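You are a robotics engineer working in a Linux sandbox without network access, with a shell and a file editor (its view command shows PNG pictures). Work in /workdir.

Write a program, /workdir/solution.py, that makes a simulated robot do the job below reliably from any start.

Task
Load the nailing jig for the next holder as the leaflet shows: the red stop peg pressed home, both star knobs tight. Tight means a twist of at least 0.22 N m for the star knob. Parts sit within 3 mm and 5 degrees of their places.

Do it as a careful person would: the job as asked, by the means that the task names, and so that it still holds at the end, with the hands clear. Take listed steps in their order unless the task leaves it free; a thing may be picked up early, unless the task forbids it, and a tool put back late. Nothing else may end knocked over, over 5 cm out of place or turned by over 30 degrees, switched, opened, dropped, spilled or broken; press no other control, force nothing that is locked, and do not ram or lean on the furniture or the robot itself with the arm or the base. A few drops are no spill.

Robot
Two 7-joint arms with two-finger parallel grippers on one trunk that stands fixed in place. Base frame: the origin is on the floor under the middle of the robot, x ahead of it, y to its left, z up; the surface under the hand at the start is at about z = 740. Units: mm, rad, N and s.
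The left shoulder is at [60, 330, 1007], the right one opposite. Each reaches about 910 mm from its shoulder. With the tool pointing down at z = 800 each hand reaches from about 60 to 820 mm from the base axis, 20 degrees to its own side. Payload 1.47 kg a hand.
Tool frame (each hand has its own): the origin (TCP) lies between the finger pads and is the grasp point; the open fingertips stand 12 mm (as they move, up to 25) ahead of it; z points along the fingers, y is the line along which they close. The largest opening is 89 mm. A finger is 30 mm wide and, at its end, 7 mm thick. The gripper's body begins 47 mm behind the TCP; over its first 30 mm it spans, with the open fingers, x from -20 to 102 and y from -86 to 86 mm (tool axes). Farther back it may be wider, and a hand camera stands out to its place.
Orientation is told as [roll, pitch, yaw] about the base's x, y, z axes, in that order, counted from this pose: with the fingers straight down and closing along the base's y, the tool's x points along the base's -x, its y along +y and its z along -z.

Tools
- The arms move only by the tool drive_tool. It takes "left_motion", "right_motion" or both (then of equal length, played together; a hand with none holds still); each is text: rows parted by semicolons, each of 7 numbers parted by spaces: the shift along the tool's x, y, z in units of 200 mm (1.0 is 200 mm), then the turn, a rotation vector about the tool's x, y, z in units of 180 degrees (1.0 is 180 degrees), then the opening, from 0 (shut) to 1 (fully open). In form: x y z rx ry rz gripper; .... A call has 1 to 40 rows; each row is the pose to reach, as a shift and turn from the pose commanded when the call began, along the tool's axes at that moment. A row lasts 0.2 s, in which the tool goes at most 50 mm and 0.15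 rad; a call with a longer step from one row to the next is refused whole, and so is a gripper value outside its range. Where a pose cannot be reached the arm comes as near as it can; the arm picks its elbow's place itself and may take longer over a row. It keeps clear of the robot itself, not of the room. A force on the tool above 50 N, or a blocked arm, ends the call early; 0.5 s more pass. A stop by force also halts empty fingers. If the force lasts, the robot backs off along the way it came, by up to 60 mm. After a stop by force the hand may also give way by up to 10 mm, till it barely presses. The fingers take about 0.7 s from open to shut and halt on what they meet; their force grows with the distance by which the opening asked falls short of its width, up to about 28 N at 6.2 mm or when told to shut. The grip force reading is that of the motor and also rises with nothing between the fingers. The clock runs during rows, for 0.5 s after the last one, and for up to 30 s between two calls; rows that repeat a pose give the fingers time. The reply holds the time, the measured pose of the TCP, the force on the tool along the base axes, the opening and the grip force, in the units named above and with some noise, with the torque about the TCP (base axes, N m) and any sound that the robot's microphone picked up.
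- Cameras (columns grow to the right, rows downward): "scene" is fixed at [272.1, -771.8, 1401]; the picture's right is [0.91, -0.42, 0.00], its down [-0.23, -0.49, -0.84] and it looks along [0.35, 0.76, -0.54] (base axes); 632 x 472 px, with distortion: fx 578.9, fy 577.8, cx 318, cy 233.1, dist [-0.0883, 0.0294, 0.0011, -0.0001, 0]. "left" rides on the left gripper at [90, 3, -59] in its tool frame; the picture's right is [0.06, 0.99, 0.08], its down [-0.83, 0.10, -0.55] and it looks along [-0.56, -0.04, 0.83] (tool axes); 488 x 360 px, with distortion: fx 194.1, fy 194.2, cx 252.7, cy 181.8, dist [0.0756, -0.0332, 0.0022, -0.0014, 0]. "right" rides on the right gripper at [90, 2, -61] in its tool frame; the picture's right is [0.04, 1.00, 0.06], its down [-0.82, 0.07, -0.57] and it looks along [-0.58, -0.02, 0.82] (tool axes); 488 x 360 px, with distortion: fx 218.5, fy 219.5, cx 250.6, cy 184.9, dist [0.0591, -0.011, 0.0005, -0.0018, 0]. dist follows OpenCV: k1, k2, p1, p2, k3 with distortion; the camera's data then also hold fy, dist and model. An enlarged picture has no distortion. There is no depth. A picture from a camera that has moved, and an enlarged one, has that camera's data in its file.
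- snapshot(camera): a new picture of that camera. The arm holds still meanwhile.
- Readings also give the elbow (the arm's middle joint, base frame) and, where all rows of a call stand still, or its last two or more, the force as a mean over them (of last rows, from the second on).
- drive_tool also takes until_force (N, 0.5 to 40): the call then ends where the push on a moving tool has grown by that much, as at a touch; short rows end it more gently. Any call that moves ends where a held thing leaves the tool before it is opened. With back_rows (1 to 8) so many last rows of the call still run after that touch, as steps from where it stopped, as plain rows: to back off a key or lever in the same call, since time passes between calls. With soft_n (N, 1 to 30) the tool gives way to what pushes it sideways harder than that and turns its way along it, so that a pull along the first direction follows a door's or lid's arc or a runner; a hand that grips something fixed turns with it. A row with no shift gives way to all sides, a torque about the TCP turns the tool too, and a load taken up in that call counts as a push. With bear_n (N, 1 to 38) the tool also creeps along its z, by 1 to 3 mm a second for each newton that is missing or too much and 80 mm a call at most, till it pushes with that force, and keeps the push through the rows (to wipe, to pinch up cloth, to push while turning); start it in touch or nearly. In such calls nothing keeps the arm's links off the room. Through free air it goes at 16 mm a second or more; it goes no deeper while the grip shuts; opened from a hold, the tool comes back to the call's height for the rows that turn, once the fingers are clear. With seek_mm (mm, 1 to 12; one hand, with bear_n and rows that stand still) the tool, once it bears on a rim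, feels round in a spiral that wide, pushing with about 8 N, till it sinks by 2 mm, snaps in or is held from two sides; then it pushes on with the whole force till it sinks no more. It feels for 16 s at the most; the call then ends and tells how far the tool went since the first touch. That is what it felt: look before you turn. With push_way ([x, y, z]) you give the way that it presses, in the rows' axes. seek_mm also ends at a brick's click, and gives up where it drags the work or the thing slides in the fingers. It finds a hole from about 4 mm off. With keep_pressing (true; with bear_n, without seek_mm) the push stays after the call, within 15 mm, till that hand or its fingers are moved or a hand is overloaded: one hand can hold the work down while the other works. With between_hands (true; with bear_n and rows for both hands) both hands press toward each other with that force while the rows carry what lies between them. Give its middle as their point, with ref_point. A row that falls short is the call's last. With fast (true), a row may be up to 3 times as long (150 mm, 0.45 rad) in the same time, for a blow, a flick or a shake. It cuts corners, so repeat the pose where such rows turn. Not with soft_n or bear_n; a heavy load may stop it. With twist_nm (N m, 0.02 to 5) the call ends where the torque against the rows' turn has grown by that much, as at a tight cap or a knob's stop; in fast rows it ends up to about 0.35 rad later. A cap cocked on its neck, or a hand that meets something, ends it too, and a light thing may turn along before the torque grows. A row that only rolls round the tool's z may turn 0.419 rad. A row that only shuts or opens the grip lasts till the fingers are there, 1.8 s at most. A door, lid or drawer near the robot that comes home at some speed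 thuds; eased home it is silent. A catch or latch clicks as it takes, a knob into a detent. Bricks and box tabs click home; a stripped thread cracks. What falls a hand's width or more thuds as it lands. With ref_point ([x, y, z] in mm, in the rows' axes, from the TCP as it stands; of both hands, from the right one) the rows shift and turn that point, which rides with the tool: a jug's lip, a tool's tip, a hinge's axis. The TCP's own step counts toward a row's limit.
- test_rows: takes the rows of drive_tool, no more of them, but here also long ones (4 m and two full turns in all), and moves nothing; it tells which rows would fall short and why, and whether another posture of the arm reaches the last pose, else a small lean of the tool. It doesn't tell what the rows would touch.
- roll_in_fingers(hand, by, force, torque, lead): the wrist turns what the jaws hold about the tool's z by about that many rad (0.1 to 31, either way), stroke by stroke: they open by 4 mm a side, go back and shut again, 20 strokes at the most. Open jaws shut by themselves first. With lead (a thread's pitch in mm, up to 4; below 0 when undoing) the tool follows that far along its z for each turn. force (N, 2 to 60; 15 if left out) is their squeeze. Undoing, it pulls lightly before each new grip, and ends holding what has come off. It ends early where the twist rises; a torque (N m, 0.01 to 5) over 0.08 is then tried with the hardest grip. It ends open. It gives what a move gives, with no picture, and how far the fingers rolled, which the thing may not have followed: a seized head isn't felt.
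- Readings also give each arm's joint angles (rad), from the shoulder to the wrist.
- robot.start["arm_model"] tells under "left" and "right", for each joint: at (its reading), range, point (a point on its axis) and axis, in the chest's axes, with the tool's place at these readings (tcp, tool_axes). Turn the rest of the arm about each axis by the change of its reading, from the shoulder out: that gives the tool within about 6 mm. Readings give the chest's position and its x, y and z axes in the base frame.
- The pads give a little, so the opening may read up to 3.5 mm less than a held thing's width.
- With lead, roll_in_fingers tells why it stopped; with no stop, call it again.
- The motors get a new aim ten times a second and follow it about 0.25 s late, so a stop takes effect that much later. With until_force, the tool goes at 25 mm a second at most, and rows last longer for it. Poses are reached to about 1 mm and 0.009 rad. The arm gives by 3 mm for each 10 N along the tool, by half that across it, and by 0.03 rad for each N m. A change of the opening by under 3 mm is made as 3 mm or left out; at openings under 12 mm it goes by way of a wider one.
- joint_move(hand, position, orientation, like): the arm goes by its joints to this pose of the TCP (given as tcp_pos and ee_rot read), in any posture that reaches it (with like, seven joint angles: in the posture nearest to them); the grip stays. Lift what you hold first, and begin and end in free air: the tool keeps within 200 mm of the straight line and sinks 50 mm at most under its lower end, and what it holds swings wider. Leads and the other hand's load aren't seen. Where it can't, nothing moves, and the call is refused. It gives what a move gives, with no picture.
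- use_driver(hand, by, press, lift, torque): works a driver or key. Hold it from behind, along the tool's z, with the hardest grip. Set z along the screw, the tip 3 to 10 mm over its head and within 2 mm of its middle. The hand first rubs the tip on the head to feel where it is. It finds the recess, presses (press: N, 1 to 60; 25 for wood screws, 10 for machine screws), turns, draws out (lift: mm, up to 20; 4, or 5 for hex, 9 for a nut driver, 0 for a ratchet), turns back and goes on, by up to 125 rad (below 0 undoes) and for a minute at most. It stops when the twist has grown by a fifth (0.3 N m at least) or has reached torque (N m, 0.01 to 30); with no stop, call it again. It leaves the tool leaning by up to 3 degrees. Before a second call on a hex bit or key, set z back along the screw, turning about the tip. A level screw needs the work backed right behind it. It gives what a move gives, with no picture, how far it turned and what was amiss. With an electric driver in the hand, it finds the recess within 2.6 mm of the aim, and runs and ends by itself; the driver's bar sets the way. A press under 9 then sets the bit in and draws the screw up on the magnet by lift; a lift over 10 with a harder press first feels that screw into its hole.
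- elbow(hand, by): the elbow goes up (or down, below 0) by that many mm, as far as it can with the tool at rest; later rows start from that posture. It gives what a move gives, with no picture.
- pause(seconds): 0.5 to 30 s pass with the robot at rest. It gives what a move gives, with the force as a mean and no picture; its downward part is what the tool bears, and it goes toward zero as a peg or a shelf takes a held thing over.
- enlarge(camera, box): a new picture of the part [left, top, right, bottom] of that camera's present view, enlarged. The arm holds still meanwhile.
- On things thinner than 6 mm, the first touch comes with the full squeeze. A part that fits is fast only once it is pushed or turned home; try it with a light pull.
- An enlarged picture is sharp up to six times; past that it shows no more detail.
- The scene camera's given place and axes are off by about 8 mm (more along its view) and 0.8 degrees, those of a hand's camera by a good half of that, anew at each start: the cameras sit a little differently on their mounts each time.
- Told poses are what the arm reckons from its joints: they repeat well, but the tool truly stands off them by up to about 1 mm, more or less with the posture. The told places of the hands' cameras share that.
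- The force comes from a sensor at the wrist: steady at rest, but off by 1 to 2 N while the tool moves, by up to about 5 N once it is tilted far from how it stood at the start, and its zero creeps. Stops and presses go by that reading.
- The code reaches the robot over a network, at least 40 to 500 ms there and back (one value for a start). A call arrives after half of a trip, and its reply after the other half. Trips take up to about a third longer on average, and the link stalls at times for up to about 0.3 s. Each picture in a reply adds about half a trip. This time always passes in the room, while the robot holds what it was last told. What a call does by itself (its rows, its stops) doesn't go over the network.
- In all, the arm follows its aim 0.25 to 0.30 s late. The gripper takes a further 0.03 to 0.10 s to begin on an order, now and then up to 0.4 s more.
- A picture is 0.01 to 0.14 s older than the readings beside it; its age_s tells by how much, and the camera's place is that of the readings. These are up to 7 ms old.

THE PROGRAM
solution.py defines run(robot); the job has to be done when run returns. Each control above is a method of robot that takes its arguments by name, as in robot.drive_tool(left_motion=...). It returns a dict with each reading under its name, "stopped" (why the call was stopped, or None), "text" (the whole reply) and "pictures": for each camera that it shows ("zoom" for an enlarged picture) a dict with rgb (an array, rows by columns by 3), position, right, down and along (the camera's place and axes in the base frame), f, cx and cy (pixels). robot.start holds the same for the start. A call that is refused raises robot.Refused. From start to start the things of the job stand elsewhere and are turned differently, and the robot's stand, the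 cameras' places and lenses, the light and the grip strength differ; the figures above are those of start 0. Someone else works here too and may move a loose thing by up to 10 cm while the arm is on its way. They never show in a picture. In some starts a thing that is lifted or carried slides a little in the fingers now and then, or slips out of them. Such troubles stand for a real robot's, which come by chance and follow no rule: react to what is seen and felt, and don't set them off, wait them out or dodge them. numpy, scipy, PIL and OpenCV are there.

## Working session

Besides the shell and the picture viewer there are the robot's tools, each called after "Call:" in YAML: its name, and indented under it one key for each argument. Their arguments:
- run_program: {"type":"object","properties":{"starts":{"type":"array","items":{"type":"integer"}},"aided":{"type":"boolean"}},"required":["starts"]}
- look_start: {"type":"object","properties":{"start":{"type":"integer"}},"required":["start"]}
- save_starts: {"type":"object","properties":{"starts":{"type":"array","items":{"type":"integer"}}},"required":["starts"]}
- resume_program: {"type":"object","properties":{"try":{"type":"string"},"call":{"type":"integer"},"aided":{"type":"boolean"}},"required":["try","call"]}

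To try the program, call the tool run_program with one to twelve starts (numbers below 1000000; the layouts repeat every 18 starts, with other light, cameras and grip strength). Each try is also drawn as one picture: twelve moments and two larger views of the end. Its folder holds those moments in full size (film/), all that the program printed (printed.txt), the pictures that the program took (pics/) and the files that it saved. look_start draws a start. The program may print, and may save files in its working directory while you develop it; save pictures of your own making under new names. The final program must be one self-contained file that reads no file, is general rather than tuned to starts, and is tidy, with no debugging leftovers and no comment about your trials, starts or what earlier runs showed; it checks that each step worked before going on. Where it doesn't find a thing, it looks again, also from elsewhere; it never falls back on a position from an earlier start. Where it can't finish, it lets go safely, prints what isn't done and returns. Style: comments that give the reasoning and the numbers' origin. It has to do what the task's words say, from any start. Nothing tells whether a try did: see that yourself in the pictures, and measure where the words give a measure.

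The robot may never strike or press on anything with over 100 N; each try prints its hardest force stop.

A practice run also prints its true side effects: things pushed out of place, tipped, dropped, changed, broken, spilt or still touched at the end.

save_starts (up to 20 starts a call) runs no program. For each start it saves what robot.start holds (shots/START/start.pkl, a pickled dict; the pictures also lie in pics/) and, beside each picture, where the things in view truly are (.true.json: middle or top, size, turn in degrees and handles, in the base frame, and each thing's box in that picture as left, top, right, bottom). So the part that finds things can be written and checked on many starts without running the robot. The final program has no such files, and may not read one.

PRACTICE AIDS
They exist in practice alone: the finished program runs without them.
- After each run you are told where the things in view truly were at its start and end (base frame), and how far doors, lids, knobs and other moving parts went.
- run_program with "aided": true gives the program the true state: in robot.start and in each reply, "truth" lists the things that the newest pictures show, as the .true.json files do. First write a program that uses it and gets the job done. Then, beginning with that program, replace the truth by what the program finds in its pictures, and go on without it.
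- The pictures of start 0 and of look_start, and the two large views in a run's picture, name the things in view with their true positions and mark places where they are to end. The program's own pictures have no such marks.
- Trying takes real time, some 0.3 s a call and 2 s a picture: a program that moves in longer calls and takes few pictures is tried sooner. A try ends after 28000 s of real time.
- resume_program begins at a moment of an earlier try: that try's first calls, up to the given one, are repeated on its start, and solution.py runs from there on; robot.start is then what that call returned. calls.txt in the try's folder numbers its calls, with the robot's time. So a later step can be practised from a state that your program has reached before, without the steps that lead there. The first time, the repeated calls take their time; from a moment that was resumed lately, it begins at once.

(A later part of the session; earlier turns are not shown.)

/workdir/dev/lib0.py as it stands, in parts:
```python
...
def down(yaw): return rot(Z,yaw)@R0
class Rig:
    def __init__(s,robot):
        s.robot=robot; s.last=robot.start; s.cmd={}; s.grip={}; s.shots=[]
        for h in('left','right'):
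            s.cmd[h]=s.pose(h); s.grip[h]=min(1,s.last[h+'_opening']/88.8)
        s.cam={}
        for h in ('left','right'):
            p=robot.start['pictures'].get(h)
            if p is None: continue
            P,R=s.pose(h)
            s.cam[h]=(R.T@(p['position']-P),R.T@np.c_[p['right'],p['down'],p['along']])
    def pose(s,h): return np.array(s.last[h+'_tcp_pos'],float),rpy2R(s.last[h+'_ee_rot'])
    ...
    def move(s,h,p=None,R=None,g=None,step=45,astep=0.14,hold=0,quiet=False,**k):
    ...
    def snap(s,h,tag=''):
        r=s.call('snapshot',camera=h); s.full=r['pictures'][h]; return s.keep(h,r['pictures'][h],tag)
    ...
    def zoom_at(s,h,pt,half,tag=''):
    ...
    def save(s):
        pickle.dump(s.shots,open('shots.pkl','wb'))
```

View /workdir/dev/a.png

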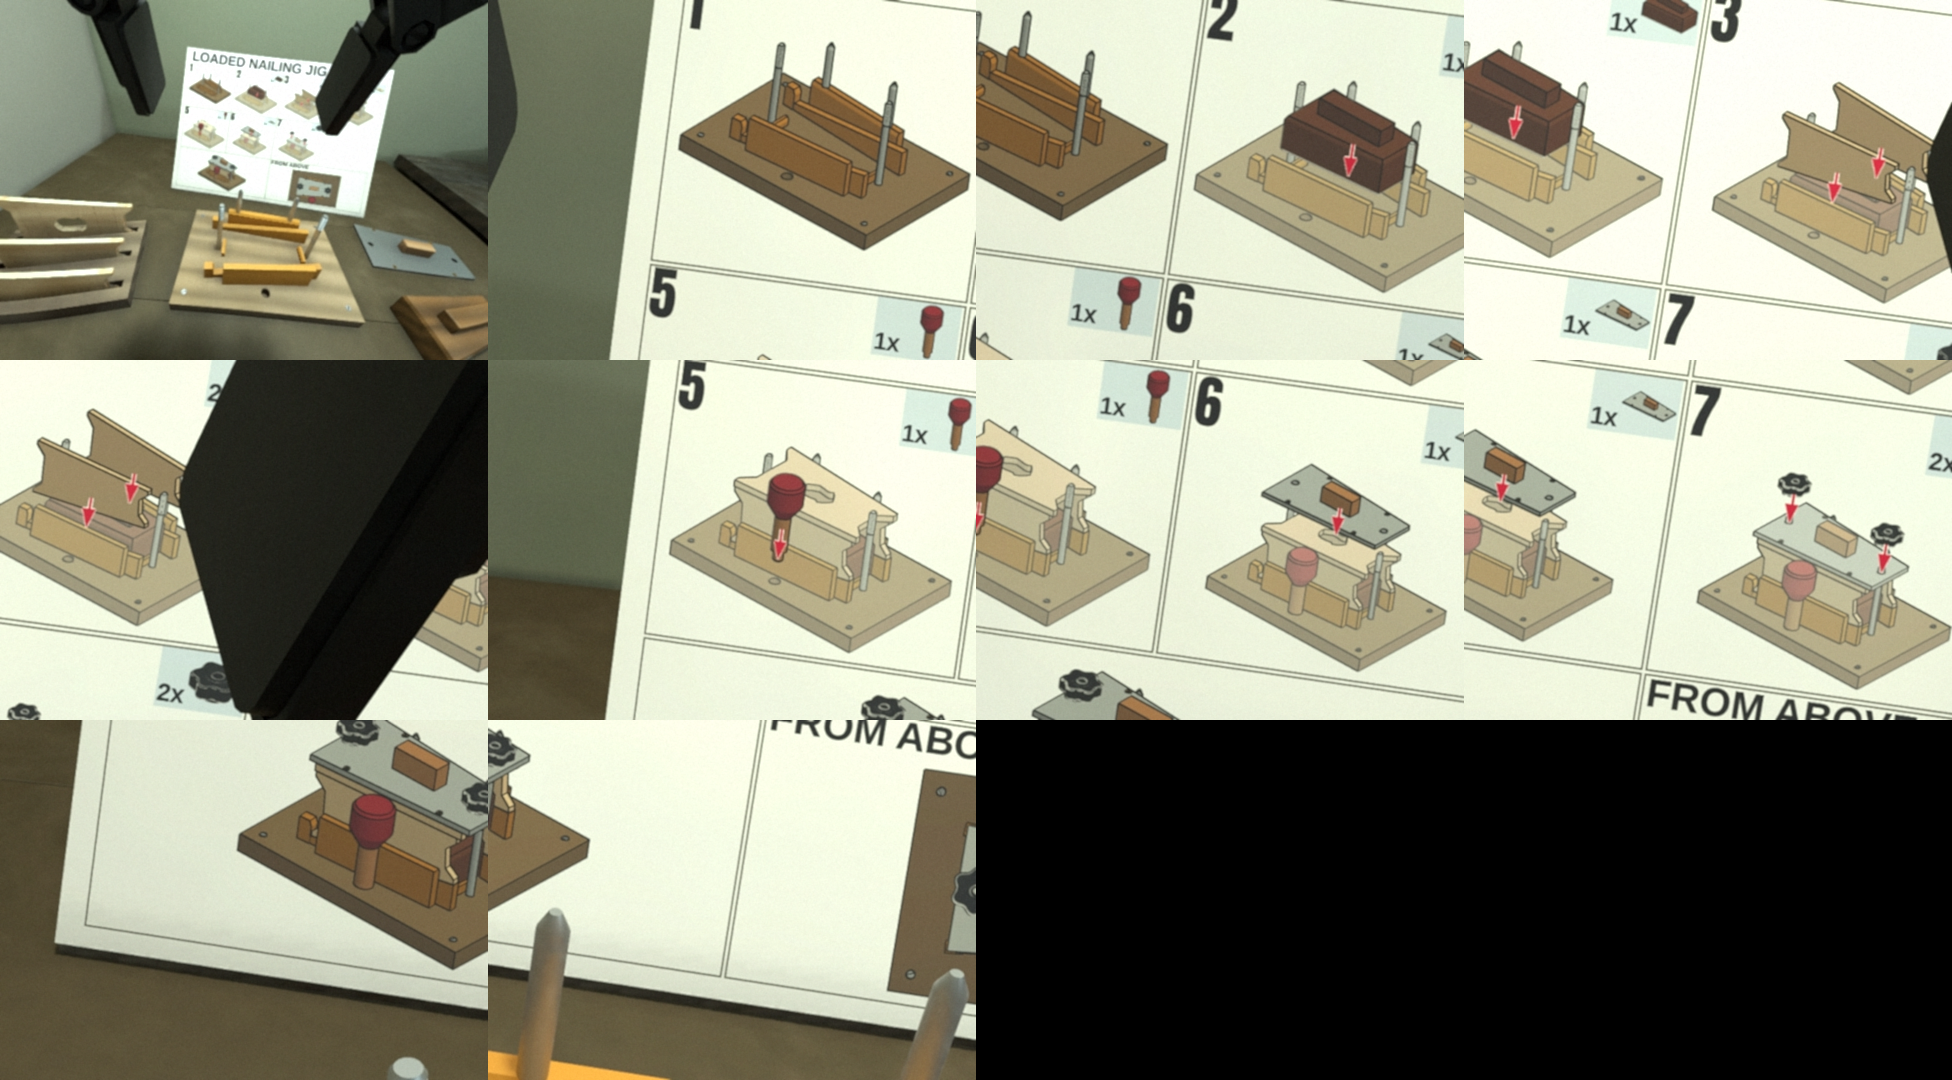

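View /workdir/dev/b.png

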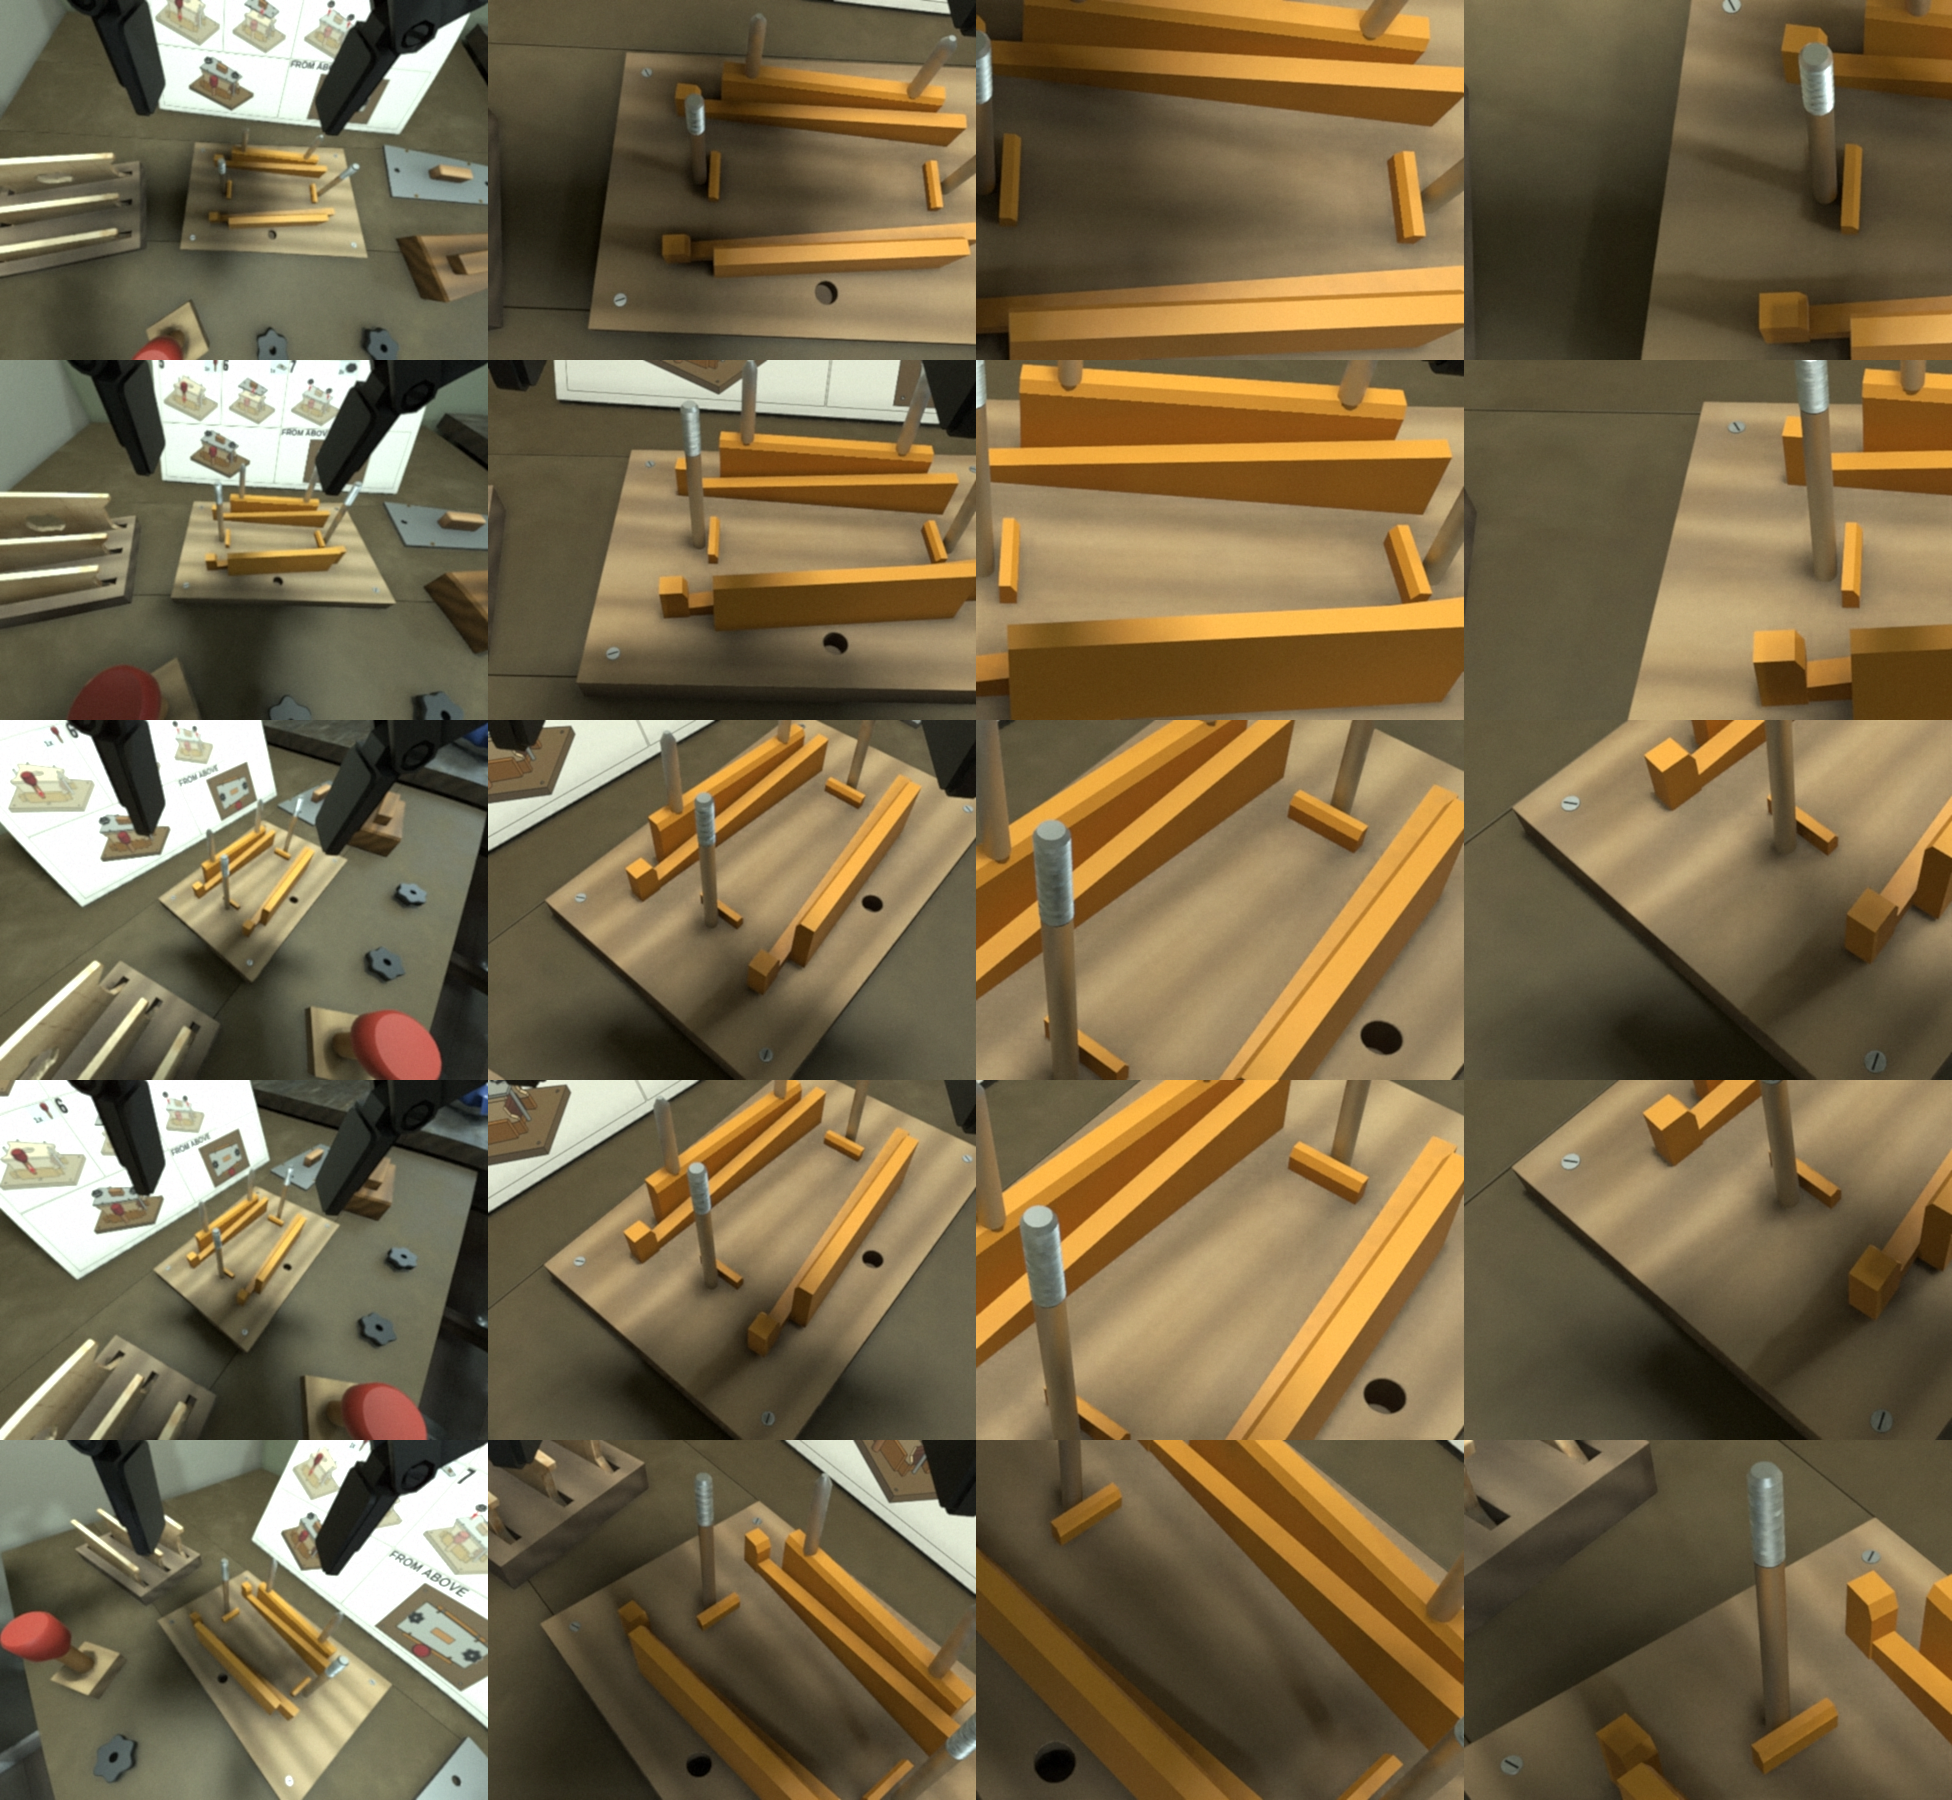

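```bash
cd /workdir; cat > dev/e2.py <<'E'
def run(robot):
    g=Rig(robot)
    yawnow={'left':0,'right':0}
    def goto(h,p,yaw):
        p0=g.cmd[h][0]; y0=yawnow[h]; n=int(np.ceil(abs(yaw-y0)/120)) or 1
        for i in range(1,n+1):
            r=g.move(h,p0+(np.array(p)-p0)*i/n,down(y0+(yaw-y0)*i/n))
        yawnow[h]=yaw
        print('    q',r[h+'_joint angles'],'elbow',r[h+'_elbow'])
    def view(h,T,yaw,back,z):
        d=np.array([np.cos(np.radians(yaw)),np.sin(np.radians(yaw)),0])
        p=np.array(T)-d*(back-90); p[2]=z
        goto(h,p,yaw)
    g.move('right',[400,-330,1100])
    J=np.array([655,0,770.]); K=np.array([616,278,780.]); P=np.array([476,114,797.])
    def jig(h):
        g.snap(h,'full'); g.zoom_at(h,J,135,'jig')
        for dy in (-55,55): g.zoom_at(h,J+[0,dy,15],80,'jig')
    def rack():
        g.snap('left','full'); g.zoom_at('left',K,125,'rack')
        for dy in (-50,50): g.zoom_at('left',K+[-dy*.2,dy,5],75,'rack')
    view('left',J,0,200,930); jig('left')
    view('left',J,0,60,930); jig('left')
    view('left',P,0,170,930); g.zoom_at('left',P,90,'peg');g.zoom_at('left',[465,6,748],35,'knob')
    view('left',K,10,200,930); rack()
    view('left',K,10,40,950); rack()
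    view('left',K,100,200,930); rack();g.zoom_at('left',P,90,'peg')
    view('left',K,190,150,950); rack()
    view('left',P,190,220,930); g.zoom_at('left',P,90,'peg')
    view('left',J,180,100,950); jig('left')
    view('left',J,230,170,930); jig('left')
    view('left',J,270,200,930); jig('left')
    view('left',J,270,40,930); jig('left')
    view('left',J,90,60,930); jig('left')
    goto('left',[400,330,1100],0)
    C=np.array([560,-251,765.]);G=np.array([689,-293,745.]);N=np.array([467,-121,750.])
    def right():
        g.snap('right','full');g.zoom_at('right',C,90,'core');g.zoom_at('right',G,110,'guide');g.zoom_at('right',N,35,'knob')
    view('right',C,0,200,900); right()
    view('right',G,0,60,900); right()
    view('right',N,0,30,870); g.zoom_at('right',N,35,'knob')
    view('right',(C+G)/2,-90,170,900); right()
    view('right',(C+G)/2,-180,130,900); right()
    view('right',(C+G)/2,-270,170,900); right()
    view('right',J,-270,200,930); jig('right')
    view('right',J,-180,40,930); jig('right')
    view('right',J,-20,200,930); jig('right')
    g.save()
E
cat dev/lib0.py dev/e2.py > solution.py
```

```text
(no output)
```

Call:
run_program:
  starts: [0]
  aided: true

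```text
start 0: the program ran to its end; ended at 121 s after 108 calls; force stops 0; side effects: none; picture: runs/004_start0/film.png
truly, at the start (base frame, mm): side slat middle [616.0, 279.0, 772.0], turned -78.0 degrees; side slat middle [572.0, 270.0, 772.0], turned -78.0 degrees; tapered core middle [560.0, -251.0, 769.0], turned -83.0 degrees; face slat middle [661.0, 287.0, 790.0], turned -78.0 degrees; nail guide middle [689.0, -293.0, 754.0], turned -99.0 degrees; stop peg middle [476.0, 114.0, 797.0], turned 86.0 degrees; star knob middle [465.0, 6.0, 748.0], turned -91.0 degrees; star knob middle [467.0, -121.0, 748.0], turned -114.0 degrees; peg block middle [476.0, 114.0, 751.0], turned -60.0 degrees
truly, at the end (base frame, mm): side slat middle [616.0, 279.0, 772.0], turned -78.0 degrees; side slat middle [572.0, 270.0, 772.0], turned -78.0 degrees; tapered core middle [560.0, -251.0, 769.0], turned -83.0 degrees; face slat middle [661.0, 287.0, 790.0], turned -78.0 degrees; nail guide middle [689.0, -293.0, 754.0], turned -99.0 degrees; stop peg middle [476.0, 114.0, 797.0], turned 86.0 degrees; star knob middle [465.0, 6.0, 748.0], turned -91.0 degrees; star knob middle [467.0, -121.0, 748.0], turned -114.0 degrees; peg block middle [476.0, 114.0, 751.0], turned -60.0 degrees; slat stand middle [616.0, 278.0, 752.0], turned -78.0 degrees; leaflet middle [900.0, -39.0, 880.0], turned -96.0 degrees
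. 1100.] err [ 0.1  0.3 -0.9] [-0.23 -0.    0.06] F [-0.2, -0.3, -0.2] M [0.03, -0.06, 0.0] op 88.8 0.0 t 71.8 stop None dt 1.5
    q [0.236, -0.471, -0.178, 2.103, -0.077, 1.503, -3.058] elbow [-21.9, 358.9, 1292.0]
move right [ 450. -251.  900.] err [-0.3  0.1  0.4] [-0.11  0.11 -0.11] F [0.0, 0.0, 0.3] M [0.0, -0.01, 0.0] op 88.8 0.1 t 73.8 stop None dt 1.0
    q [1.682, -0.799, -1.314, 2.344, -0.834, 1.208, -2.292] elbow [132.8, -524.0, 1220.9]
move right [ 719. -293.  900.] err [0.9 0.4 0.1] [ 0.11  0.23 -0.11] F [0.3, -0.2, -0.1] M [0.02, 0.02, 0.0] op 88.8 0.0 t 78.7 stop None dt 1.0
    q [2.616, -1.068, -1.96, 1.11, -0.948, 1.491, -2.684] elbow [315.1, -422.1, 1131.0]
move right [ 527. -121.  870.] err [-0.4  0.6  0.4] [-0.06 -0.11 -0.11] F [-0.5, -0.1, -0.1] M [0.01, -0.06, 0.01] op 88.8 0.0 t 83.2 stop None dt 1.0
    q [2.407, -0.833, -1.737, 1.955, -0.904, 1.197, -2.114] elbow [259.9, -441.1, 1198.0]
move right [ 624.5 -192.   900. ] err [-0.1  0.7  0.6] [ 0.11  0.23 -0.13] F [-0.1, 0.1, 0.0] M [0.0, -0.01, 0.0] op 88.8 0.1 t 87.1 stop None dt 1.5
    q [2.569, -0.716, -2.066, 1.625, -0.661, 1.211, -0.925] elbow [262.9, -404.9, 1211.9]
move right [ 664.5 -272.   900. ] err [0.2 0.7 0.7] [0.17 0.   0.09] F [-0.2, 0.2, -0.1] M [-0.04, -0.02, 0.01] op 88.8 0.1 t 92.8 stop None dt 1.5
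    q [2.662, -0.658, -2.365, 1.506, -0.48, 1.173, 0.377] elbow [261.8, -393.9, 1216.2]
move right [ 624.5 -352.   900. ] err [-0.2 -0.2 -0.2] [ 0.17 -0.11 -0.22] F [-0.4, 0.1, 0.2] M [-0.02, -0.05, 0.01] op 88.8 0.1 t 98.6 stop None dt 1.4
    q [2.564, -0.449, -2.51, 1.74, -0.297, 1.047, 1.731] elbow [214.9, -394.2, 1253.2]
move right [ 655. -110.  930.] err [ 0.6 -1.8  0.4] [0.11 0.   0.01] F [0.0, 0.0, 0.0] M [0.0, 0.0, -0.01] op 88.8 0.0 t 104.0 stop None dt 1.3
    q [2.941, -0.778, -2.269, 1.279, -0.583, 1.34, 2.224] elbow [292.9, -335.9, 1192.0]
move right [605.   0. 930.] err [-0.4  0.4  0.3] [-0.11  0.11  0.02] F [0.0, -0.1, -0.1] M [0.01, 0.01, 0.0] op 88.8 0.1 t 110.5 stop None dt 1.6
    q [3.049, -0.911, -2.028, 1.239, -0.796, 1.443, 0.934] elbow [308.9, -306.1, 1168.0]
move right [578.3  18.8 930. ] err [-0.3  0.4  0. ] [-0.02 -0.11  0.02] F [-0.3, 0.2, 0.2] M [-0.03, -0.02, 0.0] op 88.8 0.0 t 115.7 stop None dt 1.2
move right [551.6  37.6 930. ] err [-0.1  0.5  0.2] [-0.07  0.15  0.23] F [-0.3, 0.7, -0.3] M [-0.09, -0.02, 0.0] op 88.8 0.2 t 118.6 stop None dt 1.1
    q [2.979, -1.098, -1.663, 1.356, -1.087, 1.588, -1.62] elbow [328.0, -321.1, 1135.9]
```

```bash
cd /workdir; grep -v '^move right' runs/004_start0/printed.txt | head -36 | cut -c1-175; cat > dev/util.py <<'E'
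import pickle,numpy as np,cv2
from PIL import Image
def mont(ims,nc,out,flip=True,labels=None):
    h=max(i.shape[0] for i in ims);w=max(i.shape[1] for i in ims)
    W=np.zeros((h*((len(ims)+nc-1)//nc),w*nc,3),np.uint8)
    for k,i in enumerate(ims):
        i=np.ascontiguousarray(i[::-1,::-1] if flip else i).copy()
        if labels is not None: cv2.putText(i,str(labels[k]),(4,16),0,0.55,(255,255,0),1,cv2.LINE_AA)
        W[k//nc*h:k//nc*h+i.shape[0],k%nc*w:k%nc*w+i.shape[1]]=i
    Image.fromarray(W).save(out,quality=92)
E
cd dev; python3 - <<'E'
from util import *
S=pickle.load(open('../runs/004_start0/shots.pkl','rb'))
def m(tags,out,nc=4):
    I=[i for i,s in enumerate(S) if s['tag'] in tags]; mont([S[i]['rgb'] for i in I],nc,out,labels=I)
m(['rack'],'a.png',3); m(['core','guide','knob','peg'],'b.png',4)
E
```

```text
move left [545.   0. 930.] err [0.2 0.3 0.2] [-0.    0.11  0.17] F [0.0, -0.2, 0.7] M [0.01, -0.03, -0.01] op 88.8 0.1 t 3.4 stop None dt 0.8
    q [0.796, 0.433, -0.244, 1.587, 0.113, 1.138, -2.615] elbow [187.9, 218.1, 1252.1]
move left [685.   0. 930.] err [-1.8  2.1 -1.3] [-0.11 -0.29 -0.  ] F [0.1, -0.1, 0.1] M [0.02, 0.0, 0.01] op 88.8 0.0 t 7.9 stop None dt 1.2
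    q [0.529, 1.14, -0.22, 0.389, 0.199, 1.613, -2.698] elbow [314.0, 195.2, 1082.9]
move left [396. 114. 930.] err [-0.2  0.3 -0.4] [ 0.   -0.11 -0.  ] F [0.6, -0.3, 0.3] M [0.04, 0.07, -0.01] op 88.8 0.1 t 13.1 stop None dt 1.1
    q [0.763, -0.195, -0.185, 2.36, -0.044, 0.972, -2.536] elbow [62.1, 340.9, 1303.8]
move left [507.7 258.9 930. ] err [-0.6  0.8 -0.2] [-0.11 -0.02  0.03] F [-0.2, -1.0, -0.1] M [0.12, -0.02, 0.01] op 88.8 0.0 t 16.4 stop None dt 0.9
    q [0.562, -0.017, -0.405, 2.171, -0.007, 0.986, -2.806] elbow [108.0, 324.1, 1301.1]
move left [665.2 286.7 950. ] err [ 0.3  0.5 -0.5] [-0.11 -0.02 -0.09] F [0.3, -0.6, 0.4] M [0.08, 0.02, 0.01] op 88.8 0.1 t 20.4 stop None dt 0.9
    q [0.361, 0.511, -0.387, 1.436, 0.199, 1.232, -3.016] elbow [241.0, 283.2, 1238.9]
move left [635.1 169.7 930. ] err [-0.  -0.1  0. ] [ 0.02 -0.11  0.21] F [0.3, 0.2, 0.2] M [-0.02, 0.04, 0.01] op 88.8 0.1 t 26.2 stop None dt 1.4
    q [0.757, 0.536, -0.628, 1.527, 0.33, 1.183, -1.321] elbow [216.1, 224.9, 1237.0]
move left [675.1 288.4 950. ] err [-0.1  0.5  0.4] [-0.    0.    0.23] F [-0.2, -0.7, -0.3] M [0.11, -0.04, 0.0] op 88.8 0.1 t 32.6 stop None dt 1.6
    q [0.677, 0.705, -0.915, 1.354, 0.555, 1.347, -0.061] elbow [253.0, 227.9, 1209.0]
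move left [604.  136.6 930. ] err [0.2 1.4 0.3] [-0.02  0.11  0.12] F [0.5, -0.1, 0.1] M [0.01, 0.06, 0.0] op 88.8 0.0 t 37.5 stop None dt 1.1
    q [1.082, 0.579, -0.951, 1.616, 0.497, 1.208, 0.202] elbow [185.0, 186.3, 1235.0]
move left [665.   0. 950.] err [-0.3  0.7  0.7] [-0.    0.    0.09] F [-0.1, -0.3, 0.1] M [0.05, -0.02, 0.0] op 88.8 0.1 t 40.5 stop None dt 1.2
    q [0.738, 1.009, -0.7, 0.675, 0.576, 1.581, 0.326] elbow [282.1, 174.1, 1129.0]
move left [706.4  61.3 930. ] err [0.6 1.5 0.4] [0.23 0.1  0.34] F [0.4, -0.5, -0.2] M [0.09, 0.05, 0.01] op 88.8 0.0 t 45.3 stop None dt 1.1
    q [0.56, 1.134, -0.723, 0.482, 0.641, 1.632, 1.127] elbow [317.1, 209.0, 1095.1]
move left [655. 110. 930.] err [0.2 0.6 0.1] [-0.23 -0.17 -0.07] F [0.4, -0.5, 0.4] M [0.07, 0.05, 0.0] op 88.8 0.0 t 50.3 stop None dt 1.2
    q [0.97, 0.841, -1.016, 1.278, 0.703, 1.382, 1.564] elbow [231.1, 159.9, 1182.0]
move left [655. -50. 930.] err [-2.   1.3 -0.7] [ 0.   -0.29  0.1 ] F [0.2, -0.6, -0.2] M [0.09, 0.03, 0.01] op 88.8 0.0 t 55.4 stop None dt 1.3
    q [0.592, 1.152, -0.124, 0.361, 0.112, 1.625, 2.119] elbow [303.0, 173.9, 1079.0]
move left [655. -10. 930.] err [ -1.9 -38.5  -0.3] [-0.32 -0.13 89.99] F [0.0, -0.6, 0.2] M [0.08, 0.0, 0.0] op 88.8 0.0 t 59.0 stop None dt 0.5
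   TEXT ['left hand out of reach, approached as far as the arm can: row 1 (row 1: the arm is stretched; short by 3.0 mm and 0.14 rad)', "left joints allow a turn about the too
move left [654.8  19.8 930. ] err [ 0.4  0.4 -0.1] [-0.18 -0.18 -0.26] F [-0.4, -0.3, 0.3] M [0.06, -0.07, 0.01] op 88.8 0.1 t 64.0 stop None dt 2.0
move left [655.  30. 930.] err [ 0.1  0.5 -0.5] [-0.29 -0.06  0.01] F [0.2, -0.4, -0.1] M [0.08, 0.02, 0.0] op 88.8 0.0 t 65.6 stop None dt 0.8
    q [0.232, 0.787, 0.414, 1.063, -0.293, 1.342, -0.97] elbow [290.0, 253.9, 1180.0]
move left [ 400.  330. 1100.] err [ 0.1  0.3 -0.9] [-0.23 -0.    0.06] F [-0.2, -0.3, -0.2] M [0.03, -0.06, 0.0] op 88.8 0.0 t 71.8 stop None dt 1.5
    q [0.236, -0.471, -0.178, 2.103, -0.077, 1.503, -3.058] elbow [-21.9, 358.9, 1292.0]
    q [1.682, -0.799, -1.314, 2.344, -0.834, 1.208, -2.292] elbow [132.8, -524.0, 1220.9]
    q [2.616, -1.068, -1.96, 1.11, -0.948, 1.491, -2.684] elbow [315.1, -422.1, 1131.0]
    q [2.407, -0.833, -1.737, 1.955, -0.904, 1.197, -2.114] elbow [259.9, -441.1, 1198.0]
    q [2.569, -0.716, -2.066, 1.625, -0.661, 1.211, -0.925] elbow [262.9, -404.9, 1211.9]
    q [2.662, -0.658, -2.365, 1.506, -0.48, 1.173, 0.377] elbow [261.8, -393.9, 1216.2]
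```

View /workdir/dev/a.png

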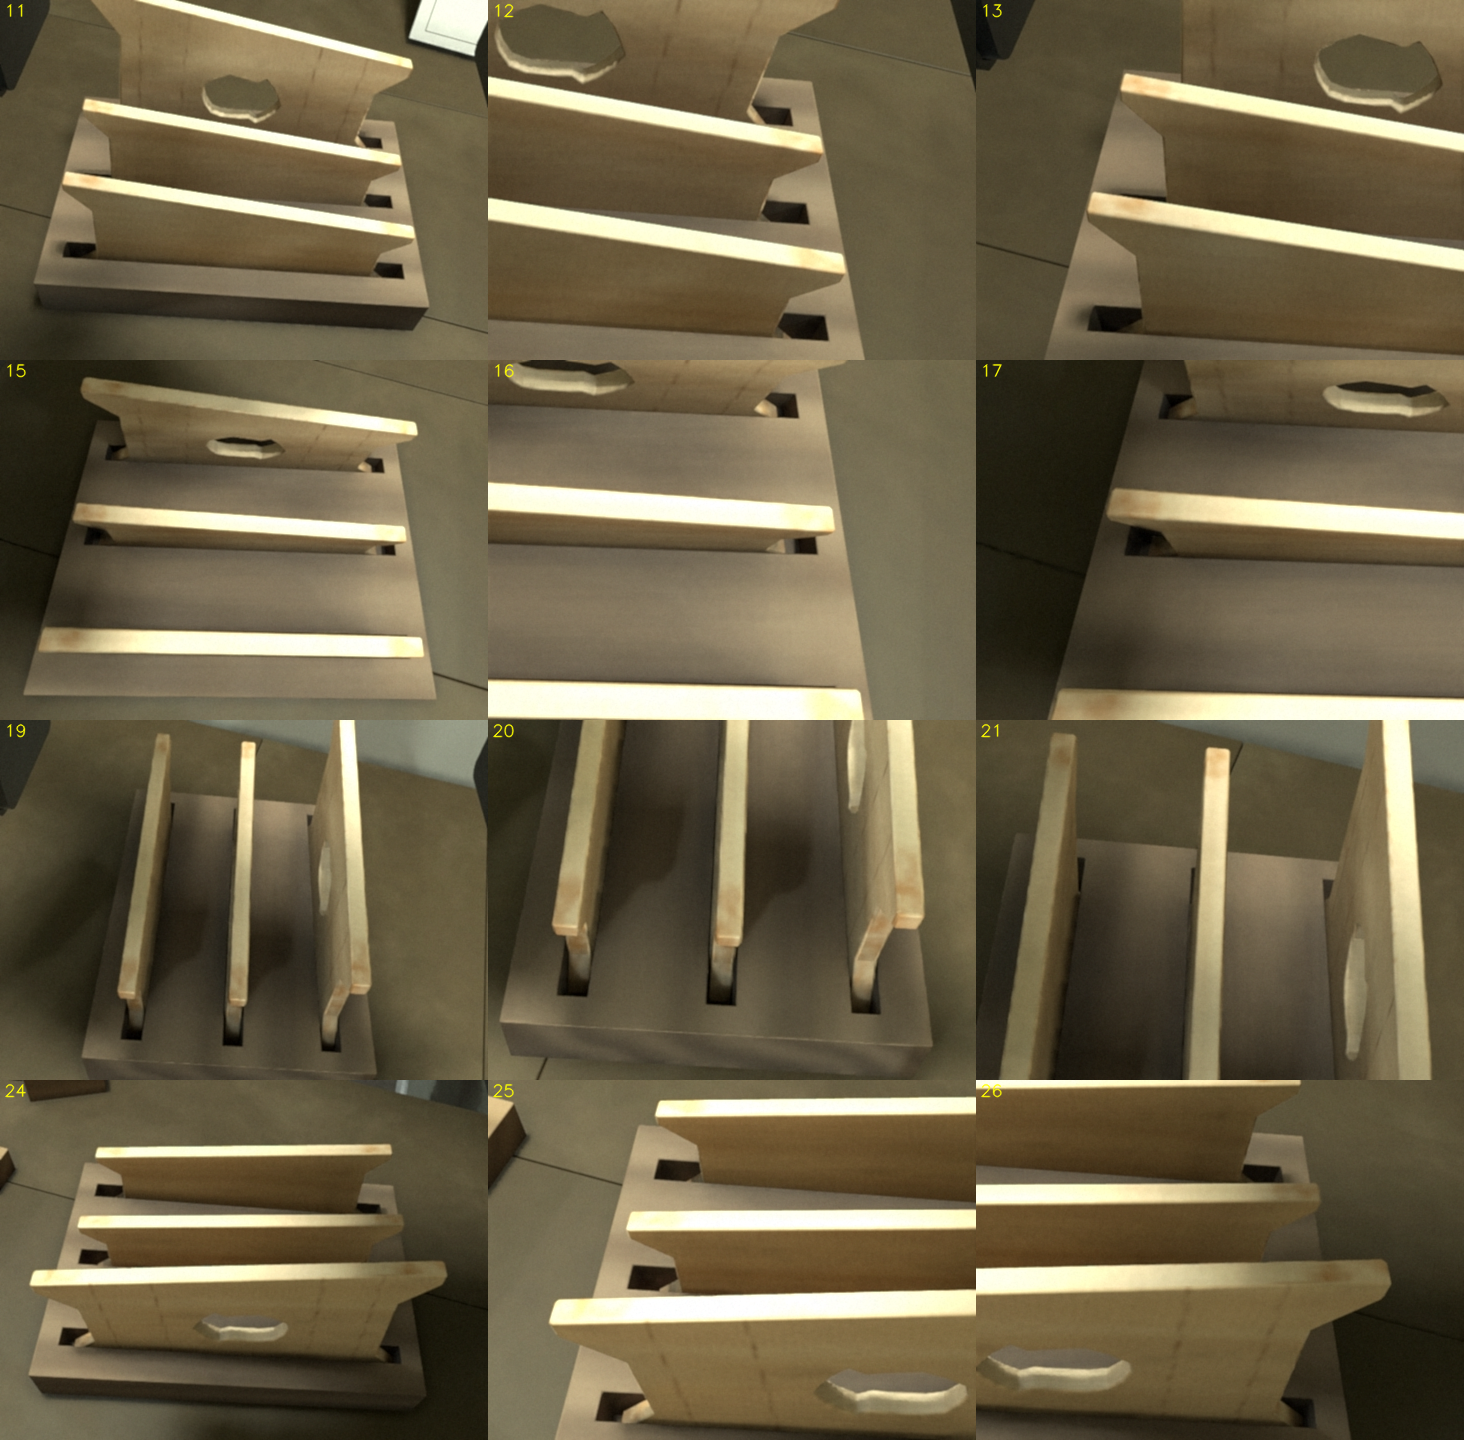

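View /workdir/dev/b.png

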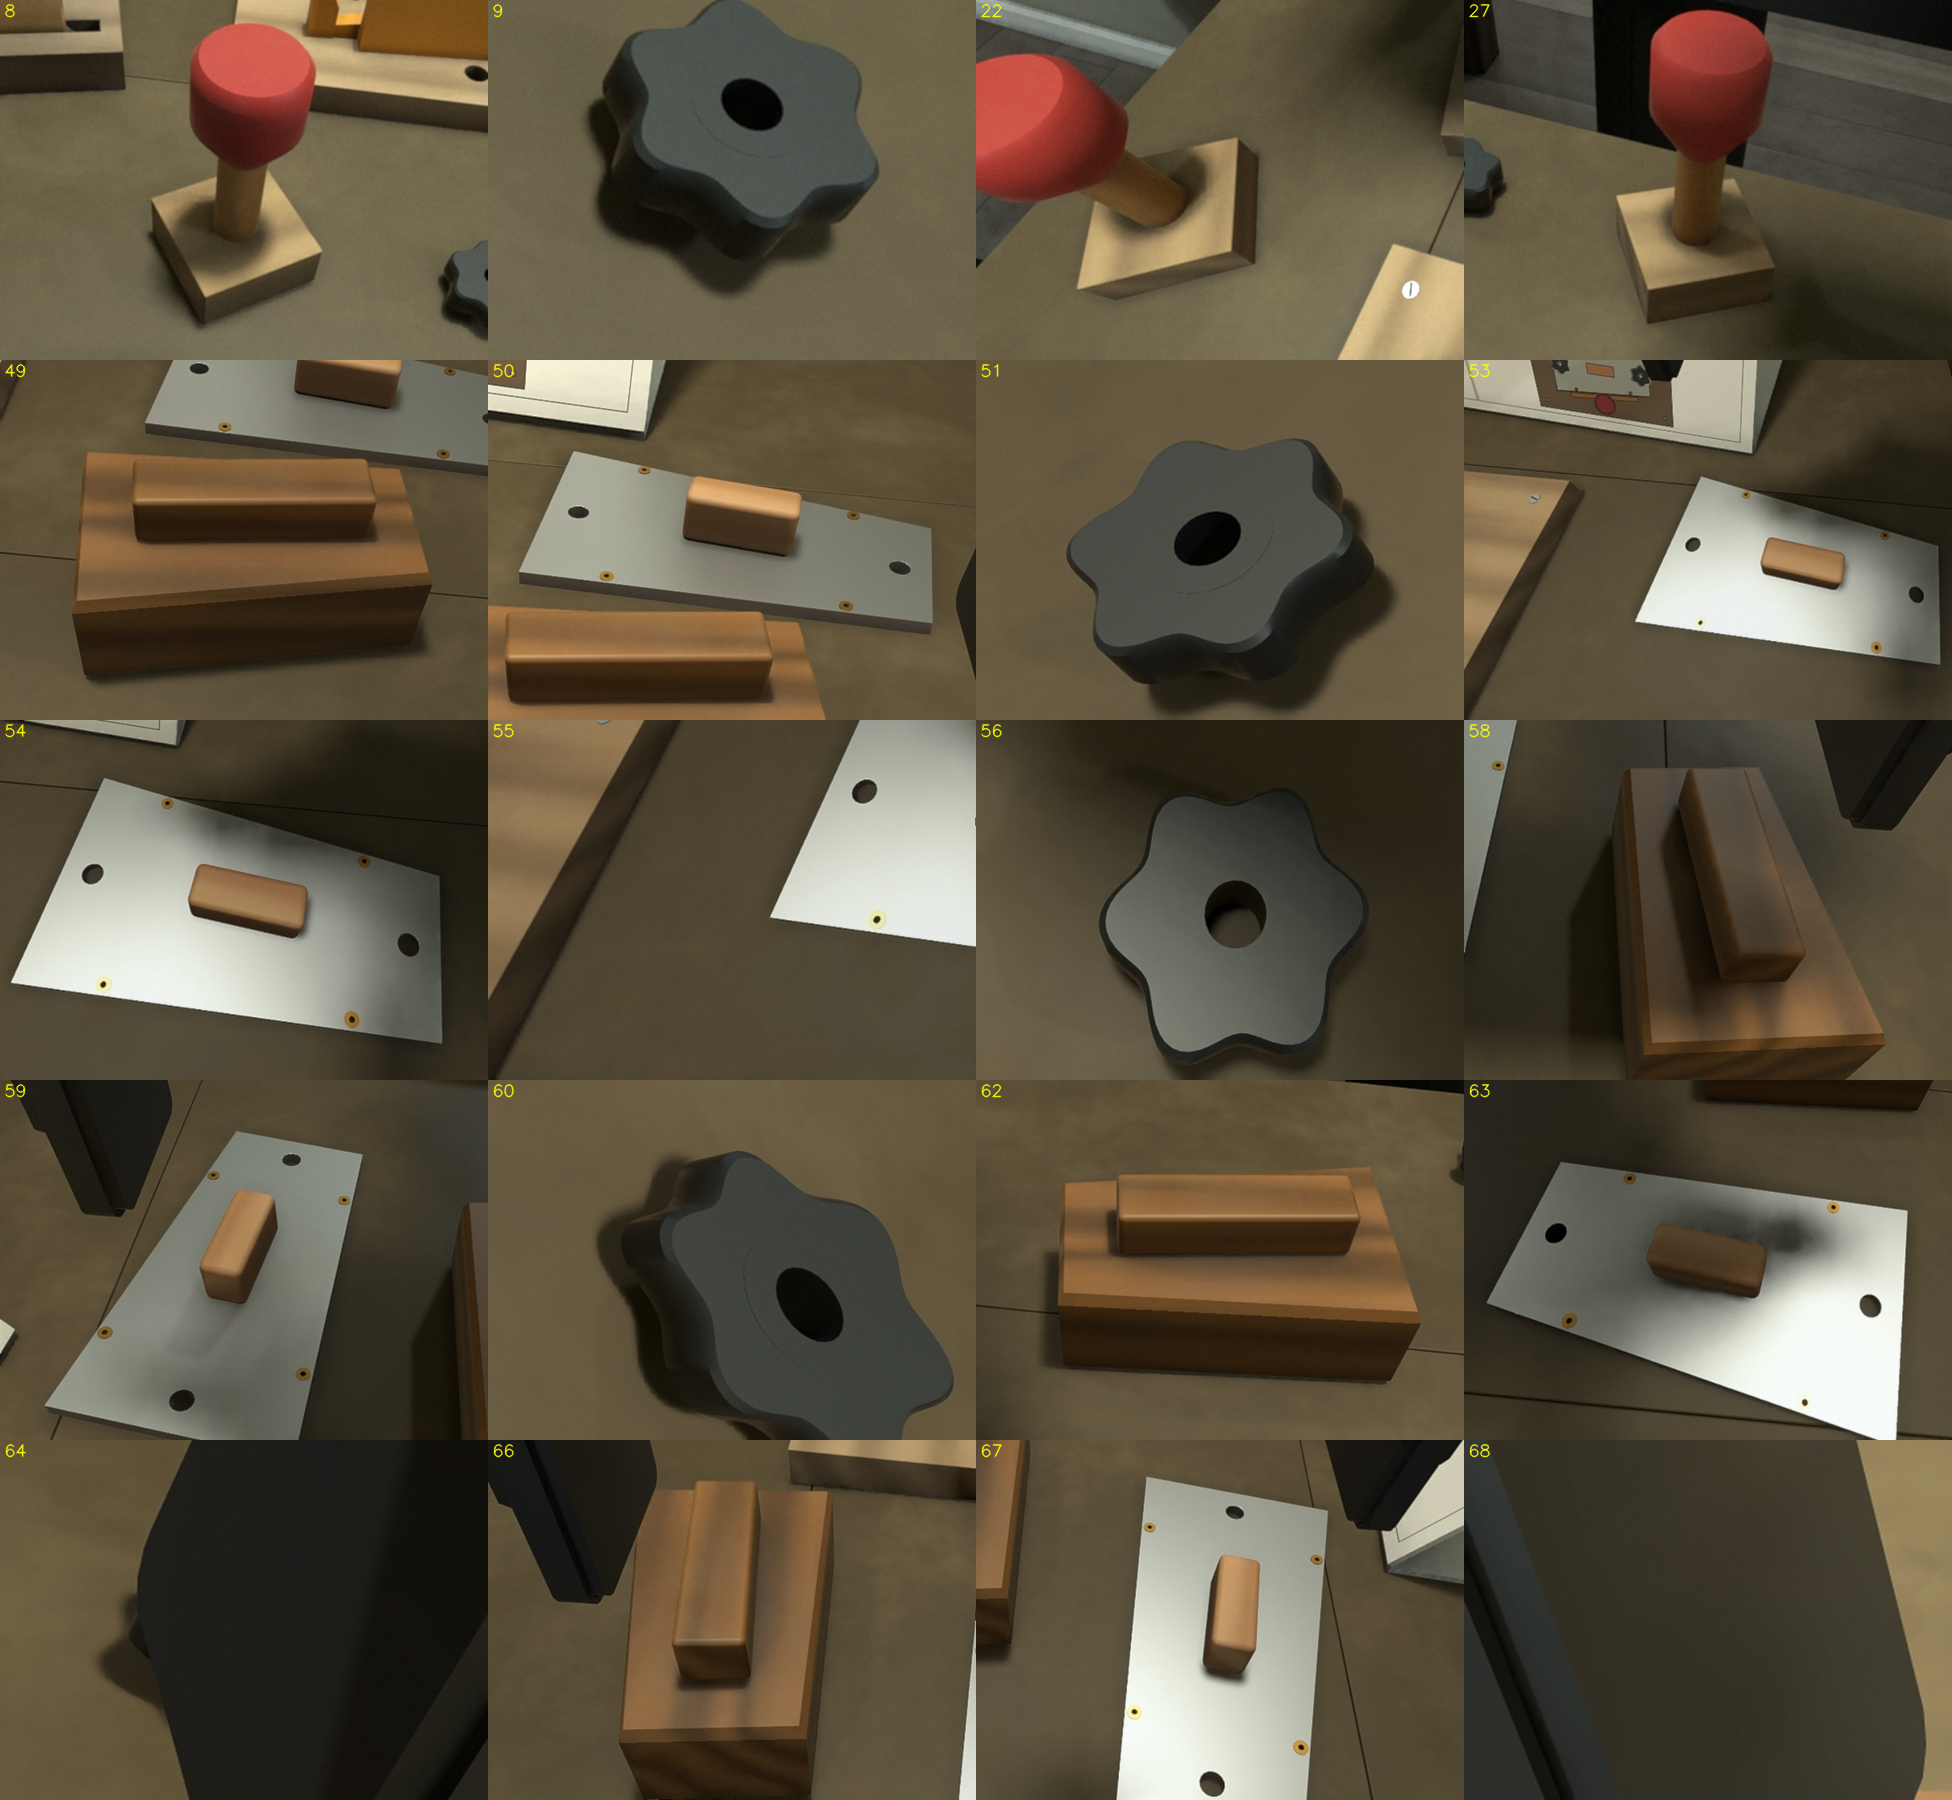

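```bash
cd /workdir/dev; cat >> util.py <<'E'
def proj(s,P):
    C=np.c_[s['right'],s['down'],s['along']]; q=(np.asarray(P)-s['position'])@C
    x,y=q[...,0]/q[...,2],q[...,1]/q[...,2]
    if 'dist' in s:
        k1,k2,p1,p2,k3=s['dist']; r=x*x+y*y; k=1+k1*r+k2*r*r
        x,y=x*k+2*p1*x*y+p2*(r+2*x*x),y*k+p1*(r+2*y*y)+2*p2*x*y
    return np.stack([s['cx']+s['f']*x,s['cy']+s.get('fy',s['f'])*y],-1)
def ortho(s,O,U,V,ur,vr,res,grid=10):
    u=np.arange(ur[0],ur[1],res);v=np.arange(vr[1],vr[0],-res)
    P=np.array(O)+u[None,:,None]*np.array(U)+v[:,None,None]*np.array(V)
    m=proj(s,P).astype(np.float32)
    im=cv2.remap(s['rgb'],m[...,0],m[...,1],cv2.INTER_CUBIC)
    if grid:
        o=im.copy()
        for a in range(int(np.ceil(ur[0]/grid))*grid,int(ur[1]),grid):
            x=int(round((a-ur[0])/res)); cv2.line(o,(x,0),(x,im.shape[0]),(0,255,255) if a%(5*grid) else (255,255,255),1)
        for a in range(int(np.ceil(vr[0]/grid))*grid,int(vr[1]),grid):
            y=int(round((vr[1]-a)/res)); cv2.line(o,(0,y),(im.shape[1],y),(0,255,255) if a%(5*grid) else (255,255,255),1)
        im=cv2.addWeighted(im,.8,o,.2,0)
        for a in range(int(np.ceil(ur[0]/grid/2))*grid*2,int(ur[1]),grid*2): cv2.putText(im,str(a),(int((a-ur[0])/res)-8,im.shape[0]-4),0,.38,(255,255,0),1,cv2.LINE_AA)
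        for a in range(int(np.ceil(vr[0]/grid/2))*grid*2,int(vr[1]),grid*2): cv2.putText(im,str(a),(0,int((vr[1]-a)/res)+4),0,.38,(255,255,0),1,cv2.LINE_AA)
    return im
E
python3 - <<'E'
from util import *
S=pickle.load(open('../runs/004_start0/shots.pkl','rb'))
I=[i for i,s in enumerate(S) if s['tag']=='jig']
for i in I[::3]: print(i,S[i]['hand'],S[i]['position'])
mont([S[i]['rgb'] for i in I[::3]]+[S[i]['rgb'] for i in I[1::3]],4,'b.png',labels=I[::3]+I[1::3])
ims=[ortho(S[i],[655,0,756],[0,-1,0],[1,0,0],(-140,140),(-110,110),0.3) for i in (I[3],I[6],I[15],I[18])]
mont(ims,2,'a.png',flip=False)
E
```

```text
1 left [455.1   2.7 990.1]
5 left [593.5   4.  988.9]
29 left [ 754.    -1.1 1011.2]
33 left [765.4 128.8 991.5]
37 left [657.3 200.  990.1]
41 left [654.8  41.2 989.7]
45 left [653.1 -59.2 990.1]
70 right [ 654.9 -202.3  990.9]
74 right [ 6.956e+02 -6.000e-01  9.909e+02]
78 right [467.   69.  991.3]
```

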